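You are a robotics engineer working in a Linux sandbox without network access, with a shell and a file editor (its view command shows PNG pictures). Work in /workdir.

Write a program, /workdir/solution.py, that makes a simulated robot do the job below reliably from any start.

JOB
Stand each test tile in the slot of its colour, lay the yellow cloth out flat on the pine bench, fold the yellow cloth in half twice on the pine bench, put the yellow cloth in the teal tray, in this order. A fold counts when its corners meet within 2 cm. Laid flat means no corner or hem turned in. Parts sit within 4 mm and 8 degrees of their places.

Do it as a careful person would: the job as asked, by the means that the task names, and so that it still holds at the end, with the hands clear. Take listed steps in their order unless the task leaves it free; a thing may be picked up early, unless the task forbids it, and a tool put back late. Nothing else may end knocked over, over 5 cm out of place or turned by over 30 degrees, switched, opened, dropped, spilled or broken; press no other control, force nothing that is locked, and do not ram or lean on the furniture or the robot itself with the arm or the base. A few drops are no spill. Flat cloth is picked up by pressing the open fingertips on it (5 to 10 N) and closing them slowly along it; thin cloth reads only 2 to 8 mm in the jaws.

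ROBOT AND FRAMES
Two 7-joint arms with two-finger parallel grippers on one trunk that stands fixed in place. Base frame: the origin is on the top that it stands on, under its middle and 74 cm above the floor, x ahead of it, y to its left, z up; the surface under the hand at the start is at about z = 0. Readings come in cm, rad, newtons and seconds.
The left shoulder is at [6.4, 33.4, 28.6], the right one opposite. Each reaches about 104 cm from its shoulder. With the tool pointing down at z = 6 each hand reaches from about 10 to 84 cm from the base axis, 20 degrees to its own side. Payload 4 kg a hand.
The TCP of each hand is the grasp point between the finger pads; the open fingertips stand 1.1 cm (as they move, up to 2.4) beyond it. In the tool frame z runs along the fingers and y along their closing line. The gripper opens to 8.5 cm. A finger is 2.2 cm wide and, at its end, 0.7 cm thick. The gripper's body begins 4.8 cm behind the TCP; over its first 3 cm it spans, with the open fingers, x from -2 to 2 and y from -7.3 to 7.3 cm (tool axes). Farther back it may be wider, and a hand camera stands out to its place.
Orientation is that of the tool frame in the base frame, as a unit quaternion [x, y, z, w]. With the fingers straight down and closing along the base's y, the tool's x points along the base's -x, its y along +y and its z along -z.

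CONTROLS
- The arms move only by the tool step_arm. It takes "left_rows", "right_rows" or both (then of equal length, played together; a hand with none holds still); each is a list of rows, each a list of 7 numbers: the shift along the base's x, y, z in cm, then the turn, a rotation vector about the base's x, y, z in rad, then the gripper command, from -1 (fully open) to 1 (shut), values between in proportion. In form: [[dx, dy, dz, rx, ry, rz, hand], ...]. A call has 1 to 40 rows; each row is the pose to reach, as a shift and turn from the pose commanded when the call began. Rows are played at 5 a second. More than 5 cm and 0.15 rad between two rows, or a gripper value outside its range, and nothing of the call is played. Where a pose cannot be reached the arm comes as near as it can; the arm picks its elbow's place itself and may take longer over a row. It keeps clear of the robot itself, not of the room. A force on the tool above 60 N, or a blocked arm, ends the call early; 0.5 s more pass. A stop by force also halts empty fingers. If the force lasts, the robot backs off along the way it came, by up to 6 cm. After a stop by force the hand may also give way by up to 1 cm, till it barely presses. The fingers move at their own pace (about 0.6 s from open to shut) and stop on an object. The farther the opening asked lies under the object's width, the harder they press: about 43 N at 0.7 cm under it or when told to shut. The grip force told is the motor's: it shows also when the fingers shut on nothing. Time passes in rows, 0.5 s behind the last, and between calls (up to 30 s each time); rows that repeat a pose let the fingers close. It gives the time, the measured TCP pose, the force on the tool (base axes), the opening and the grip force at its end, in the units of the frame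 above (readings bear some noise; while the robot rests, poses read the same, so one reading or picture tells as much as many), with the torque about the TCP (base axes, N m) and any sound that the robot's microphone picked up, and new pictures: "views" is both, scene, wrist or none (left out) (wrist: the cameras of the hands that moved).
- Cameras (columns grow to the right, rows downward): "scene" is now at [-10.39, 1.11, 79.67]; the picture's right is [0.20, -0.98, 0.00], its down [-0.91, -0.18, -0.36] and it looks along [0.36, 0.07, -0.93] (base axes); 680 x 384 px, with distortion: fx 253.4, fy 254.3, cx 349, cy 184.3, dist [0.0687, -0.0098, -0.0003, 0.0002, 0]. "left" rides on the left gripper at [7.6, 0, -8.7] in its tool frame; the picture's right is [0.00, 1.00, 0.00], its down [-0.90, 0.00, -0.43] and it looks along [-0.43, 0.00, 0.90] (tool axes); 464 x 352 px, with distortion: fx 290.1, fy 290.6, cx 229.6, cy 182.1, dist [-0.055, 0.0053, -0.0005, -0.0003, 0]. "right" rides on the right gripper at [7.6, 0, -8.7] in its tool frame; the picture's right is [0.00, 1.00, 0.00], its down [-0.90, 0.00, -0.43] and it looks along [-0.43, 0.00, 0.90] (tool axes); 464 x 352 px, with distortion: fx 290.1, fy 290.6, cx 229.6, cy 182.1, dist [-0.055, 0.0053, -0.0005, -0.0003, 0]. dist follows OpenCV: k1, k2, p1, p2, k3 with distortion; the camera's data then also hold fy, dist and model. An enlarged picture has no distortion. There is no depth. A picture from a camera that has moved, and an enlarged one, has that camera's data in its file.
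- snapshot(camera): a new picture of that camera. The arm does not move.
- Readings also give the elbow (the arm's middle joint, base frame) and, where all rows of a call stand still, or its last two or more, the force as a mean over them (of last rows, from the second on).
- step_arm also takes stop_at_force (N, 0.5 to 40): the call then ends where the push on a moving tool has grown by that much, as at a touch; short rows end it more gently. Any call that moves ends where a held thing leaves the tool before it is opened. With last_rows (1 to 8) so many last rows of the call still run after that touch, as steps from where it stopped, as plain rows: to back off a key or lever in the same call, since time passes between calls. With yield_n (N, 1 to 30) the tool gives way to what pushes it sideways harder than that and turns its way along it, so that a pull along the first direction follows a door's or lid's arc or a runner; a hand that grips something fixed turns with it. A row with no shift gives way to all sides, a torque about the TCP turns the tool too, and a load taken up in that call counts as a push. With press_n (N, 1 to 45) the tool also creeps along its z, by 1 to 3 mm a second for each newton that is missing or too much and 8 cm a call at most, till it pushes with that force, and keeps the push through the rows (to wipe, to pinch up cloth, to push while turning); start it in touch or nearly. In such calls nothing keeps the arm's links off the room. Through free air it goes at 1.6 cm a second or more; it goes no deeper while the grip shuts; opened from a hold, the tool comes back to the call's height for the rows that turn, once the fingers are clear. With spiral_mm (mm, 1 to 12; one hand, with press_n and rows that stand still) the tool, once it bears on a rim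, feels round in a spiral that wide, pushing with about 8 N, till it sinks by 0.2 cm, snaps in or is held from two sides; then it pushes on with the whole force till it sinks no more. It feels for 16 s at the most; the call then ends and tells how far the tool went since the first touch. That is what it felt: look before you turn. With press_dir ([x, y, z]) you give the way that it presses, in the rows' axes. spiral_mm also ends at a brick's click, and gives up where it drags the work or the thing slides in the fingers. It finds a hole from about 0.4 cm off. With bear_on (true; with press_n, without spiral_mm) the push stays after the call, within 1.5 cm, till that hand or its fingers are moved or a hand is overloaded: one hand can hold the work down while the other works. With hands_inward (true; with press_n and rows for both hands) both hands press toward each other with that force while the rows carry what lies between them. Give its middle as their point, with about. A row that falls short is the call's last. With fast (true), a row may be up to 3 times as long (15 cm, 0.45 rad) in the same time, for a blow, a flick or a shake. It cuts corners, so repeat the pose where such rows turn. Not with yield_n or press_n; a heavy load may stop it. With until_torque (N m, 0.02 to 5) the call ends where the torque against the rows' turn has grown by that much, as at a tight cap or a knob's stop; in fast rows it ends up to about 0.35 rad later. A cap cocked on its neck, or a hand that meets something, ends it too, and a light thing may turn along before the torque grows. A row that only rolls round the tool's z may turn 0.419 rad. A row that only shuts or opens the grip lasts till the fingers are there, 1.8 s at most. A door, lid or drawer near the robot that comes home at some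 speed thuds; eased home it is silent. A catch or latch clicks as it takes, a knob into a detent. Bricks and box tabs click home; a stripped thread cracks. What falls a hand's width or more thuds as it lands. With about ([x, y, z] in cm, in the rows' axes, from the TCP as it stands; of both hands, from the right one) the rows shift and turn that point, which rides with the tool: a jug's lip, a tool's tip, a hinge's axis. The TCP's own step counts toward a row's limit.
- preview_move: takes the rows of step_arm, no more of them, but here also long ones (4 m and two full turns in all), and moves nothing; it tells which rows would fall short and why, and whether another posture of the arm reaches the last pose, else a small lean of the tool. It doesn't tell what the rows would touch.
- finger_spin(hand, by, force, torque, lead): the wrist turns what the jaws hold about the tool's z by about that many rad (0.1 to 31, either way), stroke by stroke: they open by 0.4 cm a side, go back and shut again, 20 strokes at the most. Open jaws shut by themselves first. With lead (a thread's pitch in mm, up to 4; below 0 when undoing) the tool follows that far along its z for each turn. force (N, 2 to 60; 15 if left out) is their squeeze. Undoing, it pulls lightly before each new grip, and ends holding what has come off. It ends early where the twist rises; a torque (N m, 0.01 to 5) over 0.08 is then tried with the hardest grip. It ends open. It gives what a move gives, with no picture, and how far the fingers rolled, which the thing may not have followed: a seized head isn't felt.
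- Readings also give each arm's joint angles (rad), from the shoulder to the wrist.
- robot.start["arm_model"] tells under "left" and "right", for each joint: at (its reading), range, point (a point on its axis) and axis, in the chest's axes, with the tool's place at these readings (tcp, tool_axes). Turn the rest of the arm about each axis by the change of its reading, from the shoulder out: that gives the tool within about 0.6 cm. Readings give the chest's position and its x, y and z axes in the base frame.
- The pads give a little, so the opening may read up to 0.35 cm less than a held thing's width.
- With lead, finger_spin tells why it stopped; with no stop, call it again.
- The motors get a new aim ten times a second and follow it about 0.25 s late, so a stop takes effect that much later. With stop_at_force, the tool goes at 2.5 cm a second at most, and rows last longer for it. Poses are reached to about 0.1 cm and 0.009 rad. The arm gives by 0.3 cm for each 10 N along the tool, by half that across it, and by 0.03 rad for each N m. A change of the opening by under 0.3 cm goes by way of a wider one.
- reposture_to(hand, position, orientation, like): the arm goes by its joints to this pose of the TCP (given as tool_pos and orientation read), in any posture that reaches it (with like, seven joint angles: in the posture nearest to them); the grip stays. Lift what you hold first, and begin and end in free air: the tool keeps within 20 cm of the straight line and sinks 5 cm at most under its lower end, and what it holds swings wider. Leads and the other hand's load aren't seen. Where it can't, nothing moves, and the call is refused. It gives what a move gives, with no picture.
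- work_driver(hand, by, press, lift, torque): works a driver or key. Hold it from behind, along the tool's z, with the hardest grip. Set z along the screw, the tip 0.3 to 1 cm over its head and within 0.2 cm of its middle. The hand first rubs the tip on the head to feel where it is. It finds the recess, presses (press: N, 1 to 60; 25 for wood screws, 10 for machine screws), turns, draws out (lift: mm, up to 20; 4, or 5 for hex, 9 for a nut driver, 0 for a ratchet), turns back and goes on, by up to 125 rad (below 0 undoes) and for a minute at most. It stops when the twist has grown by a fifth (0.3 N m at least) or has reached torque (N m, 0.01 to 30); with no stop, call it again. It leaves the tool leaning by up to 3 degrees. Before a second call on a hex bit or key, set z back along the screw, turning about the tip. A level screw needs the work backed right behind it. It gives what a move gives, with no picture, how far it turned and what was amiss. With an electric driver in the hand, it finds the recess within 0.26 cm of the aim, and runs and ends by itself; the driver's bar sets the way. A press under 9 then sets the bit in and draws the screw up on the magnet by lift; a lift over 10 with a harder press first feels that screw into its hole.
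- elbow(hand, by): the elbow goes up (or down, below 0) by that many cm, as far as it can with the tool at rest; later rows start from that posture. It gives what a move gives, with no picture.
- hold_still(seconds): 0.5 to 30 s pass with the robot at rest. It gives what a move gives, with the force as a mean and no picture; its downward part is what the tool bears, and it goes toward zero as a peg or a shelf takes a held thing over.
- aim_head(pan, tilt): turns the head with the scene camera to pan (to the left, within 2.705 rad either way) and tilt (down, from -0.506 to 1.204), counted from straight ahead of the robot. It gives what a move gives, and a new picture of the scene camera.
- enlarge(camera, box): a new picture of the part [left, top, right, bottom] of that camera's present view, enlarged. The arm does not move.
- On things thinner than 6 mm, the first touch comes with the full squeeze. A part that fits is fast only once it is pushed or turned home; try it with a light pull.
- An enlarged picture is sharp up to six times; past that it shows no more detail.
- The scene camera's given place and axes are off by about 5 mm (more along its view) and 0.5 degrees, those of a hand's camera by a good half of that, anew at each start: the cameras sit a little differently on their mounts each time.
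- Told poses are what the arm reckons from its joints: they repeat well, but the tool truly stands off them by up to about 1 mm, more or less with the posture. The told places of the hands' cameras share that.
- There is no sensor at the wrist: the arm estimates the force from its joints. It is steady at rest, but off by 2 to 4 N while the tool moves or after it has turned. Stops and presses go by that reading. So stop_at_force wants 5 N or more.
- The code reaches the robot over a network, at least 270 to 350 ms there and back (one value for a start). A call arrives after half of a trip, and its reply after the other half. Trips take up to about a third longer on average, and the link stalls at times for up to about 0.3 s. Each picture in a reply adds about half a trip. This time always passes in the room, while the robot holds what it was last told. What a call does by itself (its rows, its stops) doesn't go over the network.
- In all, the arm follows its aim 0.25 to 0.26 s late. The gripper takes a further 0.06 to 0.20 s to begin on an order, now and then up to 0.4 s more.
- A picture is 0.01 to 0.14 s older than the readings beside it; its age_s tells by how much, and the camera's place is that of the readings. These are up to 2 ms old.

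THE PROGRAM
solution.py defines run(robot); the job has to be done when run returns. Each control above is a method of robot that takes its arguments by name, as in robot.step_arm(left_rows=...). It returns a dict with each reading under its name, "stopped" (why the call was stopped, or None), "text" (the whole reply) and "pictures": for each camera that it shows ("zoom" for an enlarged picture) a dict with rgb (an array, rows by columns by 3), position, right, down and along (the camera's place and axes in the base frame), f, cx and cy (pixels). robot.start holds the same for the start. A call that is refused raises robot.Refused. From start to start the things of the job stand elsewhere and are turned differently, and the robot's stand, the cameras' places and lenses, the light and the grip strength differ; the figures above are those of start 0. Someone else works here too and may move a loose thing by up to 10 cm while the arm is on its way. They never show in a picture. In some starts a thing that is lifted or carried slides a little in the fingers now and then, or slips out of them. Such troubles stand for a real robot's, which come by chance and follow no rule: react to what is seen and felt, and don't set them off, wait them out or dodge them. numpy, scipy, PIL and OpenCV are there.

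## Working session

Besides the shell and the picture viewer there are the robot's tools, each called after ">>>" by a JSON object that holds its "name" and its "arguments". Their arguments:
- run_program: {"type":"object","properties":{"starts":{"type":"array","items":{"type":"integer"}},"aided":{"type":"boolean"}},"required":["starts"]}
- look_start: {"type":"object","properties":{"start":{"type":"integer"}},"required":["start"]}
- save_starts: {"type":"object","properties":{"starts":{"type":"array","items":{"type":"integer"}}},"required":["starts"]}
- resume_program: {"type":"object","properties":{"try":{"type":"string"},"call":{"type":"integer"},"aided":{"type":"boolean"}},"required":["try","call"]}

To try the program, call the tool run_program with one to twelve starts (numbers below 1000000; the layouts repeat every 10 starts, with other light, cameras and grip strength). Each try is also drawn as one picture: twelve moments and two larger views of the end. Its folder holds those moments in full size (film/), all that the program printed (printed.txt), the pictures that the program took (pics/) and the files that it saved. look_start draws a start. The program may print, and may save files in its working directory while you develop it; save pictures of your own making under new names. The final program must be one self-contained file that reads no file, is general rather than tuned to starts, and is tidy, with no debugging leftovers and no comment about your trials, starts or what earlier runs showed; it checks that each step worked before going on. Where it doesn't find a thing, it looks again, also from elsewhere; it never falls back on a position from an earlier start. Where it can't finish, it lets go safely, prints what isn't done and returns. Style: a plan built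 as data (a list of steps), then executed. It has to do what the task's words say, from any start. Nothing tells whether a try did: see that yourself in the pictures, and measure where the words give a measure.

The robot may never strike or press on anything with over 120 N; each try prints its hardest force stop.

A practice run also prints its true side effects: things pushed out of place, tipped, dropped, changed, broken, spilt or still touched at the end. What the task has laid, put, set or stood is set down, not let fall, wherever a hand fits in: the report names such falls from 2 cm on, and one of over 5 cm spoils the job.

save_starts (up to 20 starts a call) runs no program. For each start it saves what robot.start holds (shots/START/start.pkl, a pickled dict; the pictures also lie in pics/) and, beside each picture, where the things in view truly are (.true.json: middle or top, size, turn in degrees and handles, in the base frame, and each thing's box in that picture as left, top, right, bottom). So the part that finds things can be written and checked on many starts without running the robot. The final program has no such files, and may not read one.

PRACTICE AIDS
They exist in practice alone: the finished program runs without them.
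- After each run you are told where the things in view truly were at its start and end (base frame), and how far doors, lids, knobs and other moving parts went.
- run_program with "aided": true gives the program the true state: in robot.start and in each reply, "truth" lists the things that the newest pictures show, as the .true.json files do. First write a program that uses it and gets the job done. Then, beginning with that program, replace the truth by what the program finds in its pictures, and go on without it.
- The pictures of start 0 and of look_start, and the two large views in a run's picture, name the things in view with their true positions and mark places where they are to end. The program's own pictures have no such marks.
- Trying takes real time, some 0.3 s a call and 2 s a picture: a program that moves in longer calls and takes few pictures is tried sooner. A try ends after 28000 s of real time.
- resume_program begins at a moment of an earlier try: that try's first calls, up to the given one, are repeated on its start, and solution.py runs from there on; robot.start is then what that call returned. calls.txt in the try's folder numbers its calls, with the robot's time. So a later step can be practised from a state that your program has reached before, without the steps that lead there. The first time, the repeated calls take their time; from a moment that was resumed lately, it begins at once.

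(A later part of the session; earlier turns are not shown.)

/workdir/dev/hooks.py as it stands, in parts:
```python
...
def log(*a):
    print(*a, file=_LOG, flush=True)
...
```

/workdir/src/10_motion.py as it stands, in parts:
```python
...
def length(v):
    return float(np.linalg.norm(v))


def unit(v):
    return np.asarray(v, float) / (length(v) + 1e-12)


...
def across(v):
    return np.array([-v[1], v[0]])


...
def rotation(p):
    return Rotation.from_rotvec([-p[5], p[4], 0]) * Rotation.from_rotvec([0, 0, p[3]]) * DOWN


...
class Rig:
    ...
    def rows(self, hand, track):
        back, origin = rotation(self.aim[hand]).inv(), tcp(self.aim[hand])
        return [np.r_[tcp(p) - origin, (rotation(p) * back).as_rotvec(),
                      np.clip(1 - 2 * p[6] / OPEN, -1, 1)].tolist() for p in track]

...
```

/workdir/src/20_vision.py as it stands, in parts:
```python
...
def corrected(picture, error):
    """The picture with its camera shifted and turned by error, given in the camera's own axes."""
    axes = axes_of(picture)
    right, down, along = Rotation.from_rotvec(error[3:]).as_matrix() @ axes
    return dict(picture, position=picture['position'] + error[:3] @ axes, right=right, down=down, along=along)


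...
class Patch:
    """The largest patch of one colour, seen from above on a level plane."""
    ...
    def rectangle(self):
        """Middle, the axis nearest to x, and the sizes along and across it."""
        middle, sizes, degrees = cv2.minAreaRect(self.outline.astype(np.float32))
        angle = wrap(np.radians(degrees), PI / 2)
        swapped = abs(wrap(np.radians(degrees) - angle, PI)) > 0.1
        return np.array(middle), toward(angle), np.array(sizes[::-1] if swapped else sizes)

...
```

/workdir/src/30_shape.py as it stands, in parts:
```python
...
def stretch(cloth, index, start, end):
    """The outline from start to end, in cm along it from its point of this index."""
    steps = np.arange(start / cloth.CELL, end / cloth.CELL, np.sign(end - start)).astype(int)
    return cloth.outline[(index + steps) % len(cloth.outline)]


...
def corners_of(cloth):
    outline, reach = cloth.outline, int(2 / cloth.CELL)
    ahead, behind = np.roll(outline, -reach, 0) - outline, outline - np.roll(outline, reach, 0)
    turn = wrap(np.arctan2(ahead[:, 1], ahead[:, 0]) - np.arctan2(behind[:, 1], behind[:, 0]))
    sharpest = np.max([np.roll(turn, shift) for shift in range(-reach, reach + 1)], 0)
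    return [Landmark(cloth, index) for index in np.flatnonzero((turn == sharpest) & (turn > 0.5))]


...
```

```bash
cd /workdir
grep -H "^tiles" runs/016_*/printed.txt | cut -c1-120; sed -n 10,71p runs/016_start8/log.txt | sed 's/\[\[[0-9., -]*\], \[.*\]\]//' | cut -c1-150 | tail -32; echo; sed -n 10,36p runs/016_start10/log.txt | sed 's/\[\[[0-9., -]*\], \[.*\]\]//' | cut -c1-150
```

```text
runs/016_start0/printed.txt:tiles: Trouble('the green tile does not go into its slot')
runs/016_start1/printed.txt:tiles: Trouble('the green tile does not go into its slot')
runs/016_start10/printed.txt:tiles: Trouble('the green tile does not go into its slot')
runs/016_start11/printed.txt:tiles: Trouble('the green tile does not go into its slot')
runs/016_start2/printed.txt:tiles: Trouble('the green tile does not go into its slot')
runs/016_start3/printed.txt:tiles: Trouble('the green tile does not go into its slot')
runs/016_start4/printed.txt:tiles: Trouble('the green tile does not go into its slot')
runs/016_start5/printed.txt:tiles: Trouble('the green tile does not go into its slot')
runs/016_start6/printed.txt:tiles: Trouble('the green tile does not go into its slot')
runs/016_start7/printed.txt:tiles: Trouble('the green tile does not go into its slot')
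runs/016_start8/printed.txt:tiles: Trouble('the green tile does not go into its slot')
runs/016_start9/printed.txt:tiles: Trouble('the green tile does not go into its slot')
#19 67.0 place_tile/pick_tile r[10.4, -71.1, 11.9, 0.6, -0.0, -0.0] g8.53 F-1  
   > tile_in ('green', None, [[35.3, -90.0, 3.9], 88.0, 0]) (0.5s)
#20 71.0 survey_tile/look r[37.1, -78.3, 25.1, 1.5, 0.0, 0.3] g8.53 F-2  
   > rest_unmoved True (0.1s)
   > tile_in ('green', ([10.45, -71.04], 34.3, 6.9), [[35.3, -90.0, 3.9], 88.0, 0]) (0.6s)
#21 74.5 place_tile/pick_tile r[10.4, -71.0, 11.8, 0.6, 0.0, -0.0] g8.53 F0  
   > tile_in ('green', None, [[35.3, -90.0, 3.9], 88.0, 0]) (0.6s)
#22 78.6 survey_tile/look r[37.0, -78.3, 25.1, 1.5, 0.0, 0.3] g8.53 F-2  
   > rest_unmoved True (0.0s)
   > tile_in ('green', ([10.45, -71.08], 34.7, 6.9), [[35.3, -90.0, 3.9], 88.0, 0]) (0.4s)
#23 82.0 place_tile/pick_tile r[10.4, -71.0, 11.9, 0.6, 0.0, -0.0] g8.53 F-1  
   > tile_in ('green', None, [[35.3, -90.0, 3.9], 88.0, 0]) (0.4s)
#24 86.0 survey_tile/look r[37.0, -78.2, 25.1, 1.5, 0.0, 0.3] g8.53 F-2  
   > rest_unmoved True (0.1s)
   > tile_in ('green', ([10.4, -70.98], 36.8, 6.9), [[35.3, -90.0, 3.9], 88.0, 0]) (0.6s)
#25 89.4 place_tile/pick_tile r[10.4, -71.0, 11.9, 0.6, 0.0, -0.0] g8.53 F-2  
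   > tile_in ('green', None, [[35.3, -90.0, 3.9], 88.0, 0]) (0.5s)
#26 93.2 survey_tile/look r[37.1, -78.3, 25.1, 1.5, 0.0, 0.3] g8.53 F-2  
   > rest_unmoved True (0.1s)
   > tile_in ('green', ([10.41, -70.97], 37.8, 6.9), [[35.3, -90.0, 3.9], 88.0, 0]) (0.4s)
#27 96.4 place_tile/pick_tile r[10.4, -70.9, 11.8, 0.7, 0.0, 0.0] g8.53 F-1  
   > tile_in ('green', None, [[35.3, -90.0, 3.9], 88.0, 0]) (0.6s)
Traceback (most recent call last):
  File "solution.py", line 1176, in run
    for colour in TILE_COLOURS: place_tile(job, colour)
                                ~~~~~~~~~~^^^^^^^^^^^^^
  File "solution.py", line 842, in place_tile
    raise Trouble(f'the {colour} tile does not go into its slot')
<run_path>.Trouble: the green tile does not go into its slot

#28 98.7 run/let_go r[10.4, -70.9, 11.8, 0.7, 0.0, 0.0] g8.53 F-1  
#29 104.3 find/look l[42.5, -1.9, 22.0, 0.9, 0.0, 0.0] g4.04 F0 r[39.3, -33.9, 41.1, 3.1, -0.3, 0.0] g8.53 F-2  

   > rest_in (([38.87, -63.76], 8.5, 8), [[38.8, -63.7, 2.3], 99.0]) (0.0s)
#5 18.8 survey_tile/look r[38.0, -58.1, 31.1, 1.7, -0.0, 0.3] g8.53 F-1  
   > rest_unmoved True (0.1s)
   > tile_in ('green', ([38.0, -77.2], 99.1, 6.9), [[38.0, -77.0, 3.9], 99.0, 0]) (0.6s)
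#6 22.3 place_tile/pick_tile r[38.0, -77.2, 11.9, 1.7, -0.0, -0.0] g8.53 F-0  
   > tile_in ('green', ([38.12, -77.04], 98.3, 6.9), [[38.0, -77.0, 3.9], 99.0, 0]) (0.2s)
#7 24.5 place_tile/pick_tile r[38.1, -77.0, 7.9, 1.7, -0.0, -0.0] g3.44 F1  
#8 26.4 place_tile/pick_tile r[38.1, -77.0, 4.3, 1.7, -0.0, 0.0] g3.44 F0  
      moved green test tile [38.0, -77.0, 3.9] -> [38.1, -77.0, 3.9] 98.0 1
#9 28.1 place_tile/pick_tile r[38.1, -77.0, 4.3, 1.7, -0.0, 0.0] g1.60 F-1  
      moved green test tile [38.1, -77.0, 3.9] -> [37.8, -76.3, 3.9] 98.0 0
#10 30.6 place_tile/seat_tile r[39.5, -74.6, 11.2, 1.7, -0.0, 0.0] g0.00 F1  STOP stopped in row 8 (right hand): the held thing left the tool; the com
#11 32.9 seat_tile/let_go r[39.3, -74.7, 11.2, 1.7, -0.0, 0.0] g3.40 F1  
#12 35.4 survey_tile/look r[37.4, -65.3, 25.1, 1.7, -0.0, 0.3] g8.53 F-1  
   > rest_unmoved True (0.1s)
   > tile_in ('green', ([8.0, -65.42], 69.7, 6.9), [[37.8, -76.3, 3.9], 98.0, 0]) (0.9s)
      moved curing leaflet [3.8, -61.2, 13.3] -> [0.7, -61.3, 13.3] 93.0 0
#13 39.4 place_tile/pick_tile r[7.8, -65.5, 11.9, 1.2, 0.0, -0.0] g8.55 F1  
   > tile_in ('green', None, [[37.8, -76.3, 3.9], 98.0, 0]) (0.3s)
#14 43.2 survey_tile/look r[37.5, -65.2, 25.1, 1.7, -0.0, 0.3] g8.53 F-1  
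   > rest_unmoved True (0.0s)
   > tile_in ('green', ([37.81, -76.32], 98.1, 6.9), [[37.8, -76.3, 3.9], 98.0, 0]) (0.4s)
#15 45.8 place_tile/pick_tile r[37.6, -76.4, 11.8, 1.7, 0.0, -0.0] g8.53 F-0  
   > tile_in ('green', ([37.89, -76.32], 96.9, 6.9), [[37.8, -76.3, 3.9], 98.0, 0]) (0.1s)
#16 48.0 place_tile/pick_tile r[37.7, -76.4, 7.8, 1.7, 0.0, 0.0] g3.36 F0  
#17 49.8 place_tile/pick_tile r[37.8, -76.4, 4.2, 1.7, 0.0, 0.0] g3.36 F0  
#18 51.5 place_tile/pick_tile r[37.8, -76.4, 4.2, 1.7, 0.0, 0.0] g1.60 F0  
```

```bash
cd /workdir; cat > dev/collect.py <<'E'
# gathers (outline patch, true corners) of all cloth looks into tmp/looks.pkl
import glob, json, re, pickle, sys, os
src = ''.join(open(f).read() for f in sorted(glob.glob('/workdir/src/[123]*.py'))); exec(src)
def loadpic(path):
    p = json.load(open(path[:-4] + '.json')); p['rgb'] = cv2.imread(path)[..., ::-1].copy(); p['position'] = np.array(p['position']); p['gap'] = 8.5; return p
out = pickle.load(open('tmp/looks.pkl','rb')) if os.path.exists('tmp/looks.pkl') else []
for d in sys.argv[1:]:
    L = open(d + '/log.txt').read().split('\n'); err = np.zeros(6)
    pics = [(f, np.array(json.load(open(f[:-4] + '.json'))['position'])) for f in sorted(glob.glob(d + '/pics/*right.png'))]
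    pics = [p for p in pics if p[1][2] > 50]; used = 0; last=None
    for i, l in enumerate(L):
        if '> camera_error [' in l: err = np.array(eval(l.split('camera_error')[1].split('(')[0]))
        if l.startswith('== cloth'):
            prev = next(x for x in L[i::-1] if x.startswith('#')); m = re.search(r'(\[\[.*\]\])', prev)
            if not m: continue
            true = np.array(eval(m.group(1))); r = eval(re.search(r' r(\[.*?\])', prev).group(1))
            cam = np.array(r[:3]) + rotation(np.r_[r, 0]).apply([7.6, 0, -11.1]); mid = np.array(re.search(r't \S+ \[(.*?)\]', l).group(1).split(), float)
            for k in range(used, len(pics)):
                if length(pics[k][1] - cam) < 1.5:
                    P = Patch(corrected(loadpic(pics[k][0]), err), 'yellow', mid, 0.2)
                    if P.area > 50 and length(P.rectangle()[0] - mid) < 0.5:
                        used = k + 1
                        if last is None or np.abs(last-true).max()>1: out.append(dict(name=d[5:] + ' ' + l.split()[2], file=pics[k][0], err=err, true=true, outline=P.outline, area=P.area, open=float(l.split('open')[1].split()[0])))
                        last=true
                        break
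pickle.dump(out, open('tmp/looks.pkl', 'wb')); print(len(out))
E
rm -f tmp/looks.pkl; python3 dev/collect.py runs/016_start*; cat > dev/t6.py <<'E'
import glob, pickle
exec(''.join(open(f).read() for f in sorted(glob.glob('/workdir/src/[123]*.py'))))
class C: CELL=0.2
D=pickle.load(open('tmp/looks.pkl','rb')); T=[]; rows=[]
for d in D:
    if d['name'].endswith(' 1') and not d['name'].startswith('016_start0'): continue
    c=C(); c.outline=d['outline']; c.area=d['area']; K=corners_of(c); tr=d['true'][:,:2]
    lab=[(lambda x: int(x.argmin()) if x.min()<2.2 else None)(np.linalg.norm(tr-k.at,axis=1)) for k in K]
    if d['open']<0.7: T+=[(k.trueness,l is not None) for k,l in zip(K,lab)]
    for (a,la),(b,lb) in itertools.permutations(zip(K,lab),2):
        span,way=length(b.at-a.at),unit(b.at-a.at); run=(b.index-a.index)%len(c.outline)*.2
        if not 11<span<30 or run>45 or d['open']>0.7: continue
        inward=(stretch(c,a.index,0,run)-a.at)@across(way)
        good=la is not None and lb is not None and (la-lb)%2==1
        if good or min(a.trueness,b.trueness)>0.3: rows.append((good,d['name'],'span %.0f run %.0f tr %.1f %.1f bulge %.1f conc %.1f cos %.2f %.2f'%(span,run,a.trueness,b.trueness,-inward.min(),inward.max(),a.forward@way,-b.backward@way), la,lb))
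T=np.array(T)
for lo,hi in ((0,.05),(.05,.2),(.2,.4),(.4,.6),(.6,.8),(.8,1.01)):
    m=(T[:,0]>=lo)&(T[:,0]<hi); print(lo,hi,m.sum(),T[m,1].mean().round(2))
for r in sorted(rows): print(*r)
E
python3 dev/t6.py
```

```text
64
0 0.05 96 0.22
0.05 0.2 29 0.45
0.2 0.4 23 0.43
0.4 0.6 13 0.38
0.6 0.8 18 0.5
0.8 1.01 29 0.9
False 016_start0 1 span 22 run 30 tr 0.8 1.0 bulge 3.4 conc 0.5 cos 1.00 0.83 None 1
False 016_start0 1 span 22 run 38 tr 1.0 0.8 bulge 11.2 conc 0.0 cos 0.58 -0.04 1 None
False 016_start0 1 span 25 run 30 tr 1.0 0.9 bulge 3.9 conc 0.2 cos 0.83 0.70 1 3
False 016_start0 1 span 25 run 39 tr 0.9 1.0 bulge 8.4 conc -0.1 cos 0.64 0.58 3 1
False 016_start0 2 span 21 run 23 tr 0.3 0.9 bulge 2.5 conc 0.3 cos 0.83 0.98 None 3
False 016_start0 2 span 21 run 36 tr 0.9 0.3 bulge 12.1 conc -0.2 cos 0.06 0.33 3 None
False 016_start0 3 span 21 run 23 tr 0.6 0.7 bulge -0.3 conc 4.0 cos 0.80 0.97 1 3
False 016_start0 3 span 23 run 25 tr 0.6 0.5 bulge -0.1 conc 4.5 cos 0.92 1.00 2 0
False 016_start0 4 span 21 run 24 tr 0.5 0.7 bulge -0.4 conc 5.3 cos 0.88 0.97 2 None
False 016_start0 4 span 21 run 24 tr 0.6 0.6 bulge -0.2 conc 4.3 cos 0.90 0.92 1 3
False 016_start0 4 span 27 run 34 tr 0.7 0.6 bulge 7.0 conc 0.5 cos 0.48 1.00 None 3
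False 016_start1 2 span 20 run 21 tr 0.8 0.4 bulge 3.9 conc 0.5 cos 0.77 0.99 3 None
False 016_start1 2 span 20 run 39 tr 0.4 0.8 bulge 14.7 conc 0.3 cos -0.08 0.53 None 3
False 016_start1 5 span 14 run 13 tr 0.9 0.9 bulge 0.3 conc 0.4 cos 1.00 1.00 None 0
False 016_start10 2 span 22 run 25 tr 0.9 0.3 bulge 5.6 conc 0.0 cos 0.65 0.90 3 None
False 016_start11 3 span 26 run 29 tr 0.4 0.9 bulge 4.5 conc 0.2 cos 0.53 0.99 None 0
False 016_start2 2 span 20 run 25 tr 0.4 0.3 bulge 6.5 conc 0.3 cos 0.79 0.92 None 0
False 016_start2 2 span 20 run 27 tr 0.3 0.4 bulge 7.0 conc 0.0 cos 0.67 0.38 0 None
False 016_start2 4 span 19 run 19 tr 0.5 0.9 bulge 0.8 conc 0.7 cos 0.99 1.00 None 0
False 016_start2 4 span 20 run 20 tr 0.5 0.7 bulge 0.6 conc 0.5 cos 1.00 1.00 3 None
False 016_start2 4 span 22 run 23 tr 0.7 0.5 bulge 1.7 conc 0.7 cos 0.99 0.99 None None
False 016_start2 4 span 29 run 40 tr 0.5 0.5 bulge 13.1 conc 0.4 cos 0.58 0.89 None 3
False 016_start2 4 span 29 run 41 tr 0.9 0.7 bulge 14.5 conc 0.2 cos 0.80 0.62 0 None
False 016_start2 4 span 29 run 42 tr 0.7 0.9 bulge 14.0 conc -0.0 cos 0.66 0.67 None 0
False 016_start2 4 span 29 run 43 tr 0.5 0.5 bulge 14.5 conc 0.0 cos 0.66 0.79 3 None
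False 016_start4 2 span 27 run 31 tr 0.3 0.7 bulge 4.8 conc 0.1 cos 0.89 0.69 1 3
False 016_start4 2 span 27 run 37 tr 0.7 0.3 bulge 6.5 conc -0.2 cos 0.77 0.72 3 1
False 016_start5 3 span 23 run 27 tr 1.0 0.8 bulge 5.4 conc 0.0 cos 0.87 0.50 3 1
False 016_start5 3 span 23 run 34 tr 0.8 1.0 bulge 10.2 conc 0.0 cos 0.88 0.52 1 3
False 016_start5 5 span 14 run 14 tr 0.5 1.0 bulge 0.2 conc 0.8 cos 0.98 1.00 None 2
False 016_start5 5 span 19 run 18 tr 1.0 0.5 bulge 0.5 conc 0.2 cos 1.00 1.00 2 None
False 016_start5 5 span 19 run 19 tr 0.7 0.5 bulge 0.6 conc 0.4 cos 1.00 1.00 None None
False 016_start5 5 span 19 run 41 tr 0.5 0.7 bulge 13.8 conc -0.2 cos 0.25 0.01 None None
False 016_start5 5 span 19 run 43 tr 0.5 1.0 bulge 13.7 conc -0.2 cos -0.19 0.10 None 2
False 016_start5 5 span 21 run 29 tr 0.5 0.5 bulge 8.0 conc 0.4 cos 0.49 0.89 None None
False 016_start5 5 span 21 run 32 tr 0.5 0.5 bulge 11.7 conc -0.1 cos 0.66 0.79 None None
False 016_start5 5 span 23 run 27 tr 1.0 0.7 bulge 7.3 conc -0.0 cos 0.89 0.63 2 None
False 016_start5 5 span 23 run 33 tr 0.7 1.0 bulge 11.4 conc 0.1 cos 0.79 0.51 None 2
False 016_start6 2 span 20 run 23 tr 0.7 0.4 bulge 5.2 conc -0.1 cos 0.79 0.74 None None
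False 016_start6 2 span 20 run 34 tr 0.4 0.7 bulge 11.9 conc -0.0 cos 0.40 0.49 None None
False 016_start6 3 span 15 run 17 tr 0.7 0.7 bulge 3.1 conc 0.6 cos 0.87 0.99 None None
False 016_start8 2 span 11 run 13 tr 1.0 1.0 bulge -0.2 conc 3.2 cos 0.86 0.87 1 3
False 016_start8 5 span 21 run 21 tr 0.8 0.6 bulge 1.8 conc 0.5 cos 1.00 1.00 2 None
False 016_start8 5 span 21 run 38 tr 0.6 0.8 bulge 13.5 conc -0.2 cos 0.24 -0.03 None 2
False 016_start9 5 span 24 run 28 tr 0.3 0.8 bulge 4.4 conc 0.7 cos 0.99 0.99 2 None
False 016_start9 6 span 23 run 31 tr 0.6 0.8 bulge 6.1 conc 0.3 cos 0.96 0.99 None None
False 016_start9 6 span 24 run 35 tr 0.7 0.8 bulge 8.1 conc 0.2 cos 0.24 0.92 1 None
False 016_start9 6 span 24 run 41 tr 0.8 0.7 bulge 14.1 conc 0.3 cos 0.25 0.96 None 1
False 016_start9 7 span 17 run 17 tr 0.8 0.7 bulge -0.1 conc 1.3 cos 1.00 0.97 0 None
False 016_start9 7 span 23 run 23 tr 0.3 0.8 bulge 0.3 conc 1.0 cos 0.99 1.00 None 0
False 016_start9 7 span 27 run 32 tr 0.7 0.3 bulge 4.1 conc 0.0 cos 0.80 0.71 None None
False 016_start9 7 span 27 run 40 tr 0.3 0.7 bulge 13.5 conc 0.0 cos 0.87 0.74 None None
True 016_start0 1 span 12 run 17 tr 0.9 0.0 bulge 2.4 conc 2.0 cos 0.99 0.77 3 2
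True 016_start0 1 span 19 run 22 tr 0.0 1.0 bulge 3.0 conc 0.2 cos 0.88 0.87 2 1
True 016_start0 2 span 17 run 19 tr 0.1 0.9 bulge 0.2 conc 1.7 cos 0.95 1.00 0 3
True 016_start0 2 span 17 run 41 tr 0.9 0.1 bulge 13.6 conc -0.0 cos -0.08 -0.65 3 0
True 016_start0 3 span 21 run 22 tr 0.7 0.6 bulge 2.8 conc 0.2 cos 0.88 0.93 3 2
True 016_start0 3 span 25 run 35 tr 0.6 0.6 bulge 8.9 conc 0.2 cos 1.00 0.28 2 1
True 016_start0 3 span 25 run 45 tr 0.6 0.6 bulge 16.8 conc 0.4 cos 0.95 0.25 1 2
True 016_start0 3 span 28 run 33 tr 0.5 0.7 bulge 5.9 conc 0.1 cos 0.58 1.00 0 3
True 016_start0 4 span 22 run 23 tr 0.6 0.5 bulge 3.6 conc 0.0 cos 0.84 0.91 3 2
True 016_start0 4 span 25 run 34 tr 0.5 0.6 bulge 8.2 conc 0.8 cos 1.00 0.38 2 1
True 016_start0 5 span 21 run 23 tr 0.7 0.8 bulge 3.6 conc 0.1 cos 0.83 0.86 3 2
True 016_start0 5 span 22 run 35 tr 0.8 0.1 bulge 8.9 conc 0.2 cos 1.00 -0.00 2 1
True 016_start0 5 span 22 run 44 tr 0.1 0.8 bulge 16.7 conc 0.6 cos 0.96 0.11 1 2
True 016_start0 5 span 26 run 28 tr 0.1 0.7 bulge 1.9 conc 1.8 cos 0.99 0.98 0 3
True 016_start0 6 span 26 run 27 tr 0.8 0.0 bulge 1.4 conc 0.1 cos 0.99 0.99 3 2
True 016_start0 6 span 27 run 27 tr 0.5 0.8 bulge 1.4 conc 0.1 cos 0.98 0.99 0 3
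True 016_start10 4 span 12 run 13 tr 0.9 0.9 bulge 2.0 conc 0.2 cos 0.95 0.99 0 1
True 016_start10 4 span 12 run 18 tr 0.9 0.1 bulge -0.2 conc 6.5 cos 0.51 0.78 1 2
True 016_start10 4 span 21 run 25 tr 0.1 0.3 bulge 5.2 conc -0.0 cos 0.93 0.56 2 3
True 016_start10 4 span 22 run 23 tr 0.3 0.9 bulge -0.0 conc 2.6 cos 0.85 1.00 3 0
True 016_start11 2 span 20 run 21 tr 0.0 0.9 bulge 0.4 conc 1.2 cos 0.96 1.00 0 3
True 016_start11 2 span 20 run 43 tr 0.9 0.0 bulge 15.1 conc -0.1 cos 0.16 0.40 3 0
True 016_start11 3 span 17 run 17 tr 0.9 0.9 bulge -0.1 conc 2.1 cos 0.98 0.97 0 1
True 016_start2 3 span 24 run 31 tr 1.0 0.0 bulge 7.0 conc -0.1 cos 0.69 0.26 3 2
True 016_start2 3 span 24 run 32 tr 0.0 1.0 bulge 8.3 conc 0.1 cos 0.74 0.73 2 3
True 016_start2 4 span 21 run 21 tr 0.9 0.5 bulge -0.1 conc 1.0 cos 0.99 0.97 0 3
True 016_start2 4 span 23 run 27 tr 0.5 0.0 bulge 5.7 conc 0.2 cos 0.95 0.53 3 2
True 016_start3 3 span 12 run 13 tr 0.1 0.0 bulge 0.2 conc 0.9 cos 0.93 1.00 0 1
True 016_start3 3 span 21 run 23 tr 0.1 0.0 bulge 0.4 conc 1.2 cos 0.94 0.99 0 3
True 016_start4 2 span 21 run 25 tr 0.0 0.3 bulge 4.7 conc 0.1 cos 0.94 0.85 2 1
True 016_start4 2 span 21 run 42 tr 0.3 0.0 bulge 9.1 conc -0.0 cos 0.78 -0.97 1 2
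True 016_start5 4 span 17 run 18 tr 0.0 0.3 bulge 2.4 conc 0.0 cos 0.76 0.98 1 2
True 016_start5 4 span 25 run 28 tr 0.1 0.0 bulge 5.0 conc 0.2 cos 1.00 0.64 3 0
True 016_start5 4 span 25 run 43 tr 0.0 0.1 bulge 14.9 conc 0.0 cos 0.19 0.48 0 3
True 016_start5 4 span 26 run 29 tr 0.3 0.1 bulge 5.8 conc 0.1 cos 0.79 0.88 2 3
True 016_start5 4 span 26 run 43 tr 0.1 0.3 bulge 14.7 conc -0.2 cos 0.78 0.31 3 2
True 016_start5 6 span 23 run 23 tr 0.6 0.6 bulge 1.0 conc 1.4 cos 0.96 1.00 1 2
True 016_start5 6 span 23 run 24 tr 0.1 0.6 bulge 1.0 conc 0.4 cos 1.00 0.99 0 1
True 016_start6 5 span 27 run 27 tr 0.9 1.0 bulge 1.1 conc 0.2 cos 1.00 1.00 0 3
True 016_start7 2 span 23 run 25 tr 0.7 0.1 bulge 0.4 conc 3.1 cos 0.96 0.98 0 3
True 016_start7 2 span 23 run 42 tr 0.1 0.7 bulge 15.0 conc 0.0 cos 0.21 -0.12 3 0
True 016_start8 2 span 15 run 17 tr 0.0 1.0 bulge 0.2 conc 2.7 cos 0.77 0.99 0 1
True 016_start8 2 span 24 run 30 tr 0.0 1.0 bulge 5.4 conc 0.7 cos 0.95 1.00 0 3
True 016_start8 3 span 11 run 14 tr 0.2 0.3 bulge 0.1 conc 3.0 cos 0.79 0.95 0 3
True 016_start8 3 span 17 run 20 tr 0.1 0.3 bulge 2.6 conc 1.2 cos 0.97 1.00 2 3
True 016_start8 3 span 17 run 41 tr 0.3 0.1 bulge 13.7 conc 0.5 cos -0.33 -0.12 3 2
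True 016_start8 5 span 11 run 12 tr 0.8 0.0 bulge 0.9 conc 0.2 cos 1.00 0.96 2 3
True 016_start8 6 span 13 run 17 tr 0.9 1.0 bulge -0.1 conc 4.2 cos 1.00 0.54 3 0
True 016_start8 6 span 22 run 24 tr 1.0 0.2 bulge 3.6 conc 0.2 cos 0.94 0.74 0 1
True 016_start9 3 span 22 run 24 tr 0.1 0.2 bulge 1.6 conc 0.5 cos 1.00 0.99 0 3
True 016_start9 3 span 22 run 38 tr 0.2 0.1 bulge 12.5 conc 0.0 cos 0.45 0.46 3 0
True 016_start9 5 span 16 run 19 tr 0.1 0.3 bulge 4.1 conc 0.6 cos 1.00 0.63 0 1
True 016_start9 5 span 21 run 22 tr 0.0 0.3 bulge 0.9 conc 1.0 cos 0.96 0.98 3 2
True 016_start9 5 span 24 run 34 tr 0.3 0.3 bulge 7.4 conc -0.0 cos 0.99 0.17 2 1
True 016_start9 5 span 26 run 36 tr 0.0 0.1 bulge 9.8 conc 0.0 cos 0.98 0.99 3 0
True 016_start9 6 span 20 run 23 tr 0.7 0.1 bulge 4.2 conc 0.4 cos 0.60 0.88 1 0
True 016_start9 6 span 22 run 27 tr 0.1 0.1 bulge 4.8 conc 1.8 cos 0.91 0.91 0 3
```

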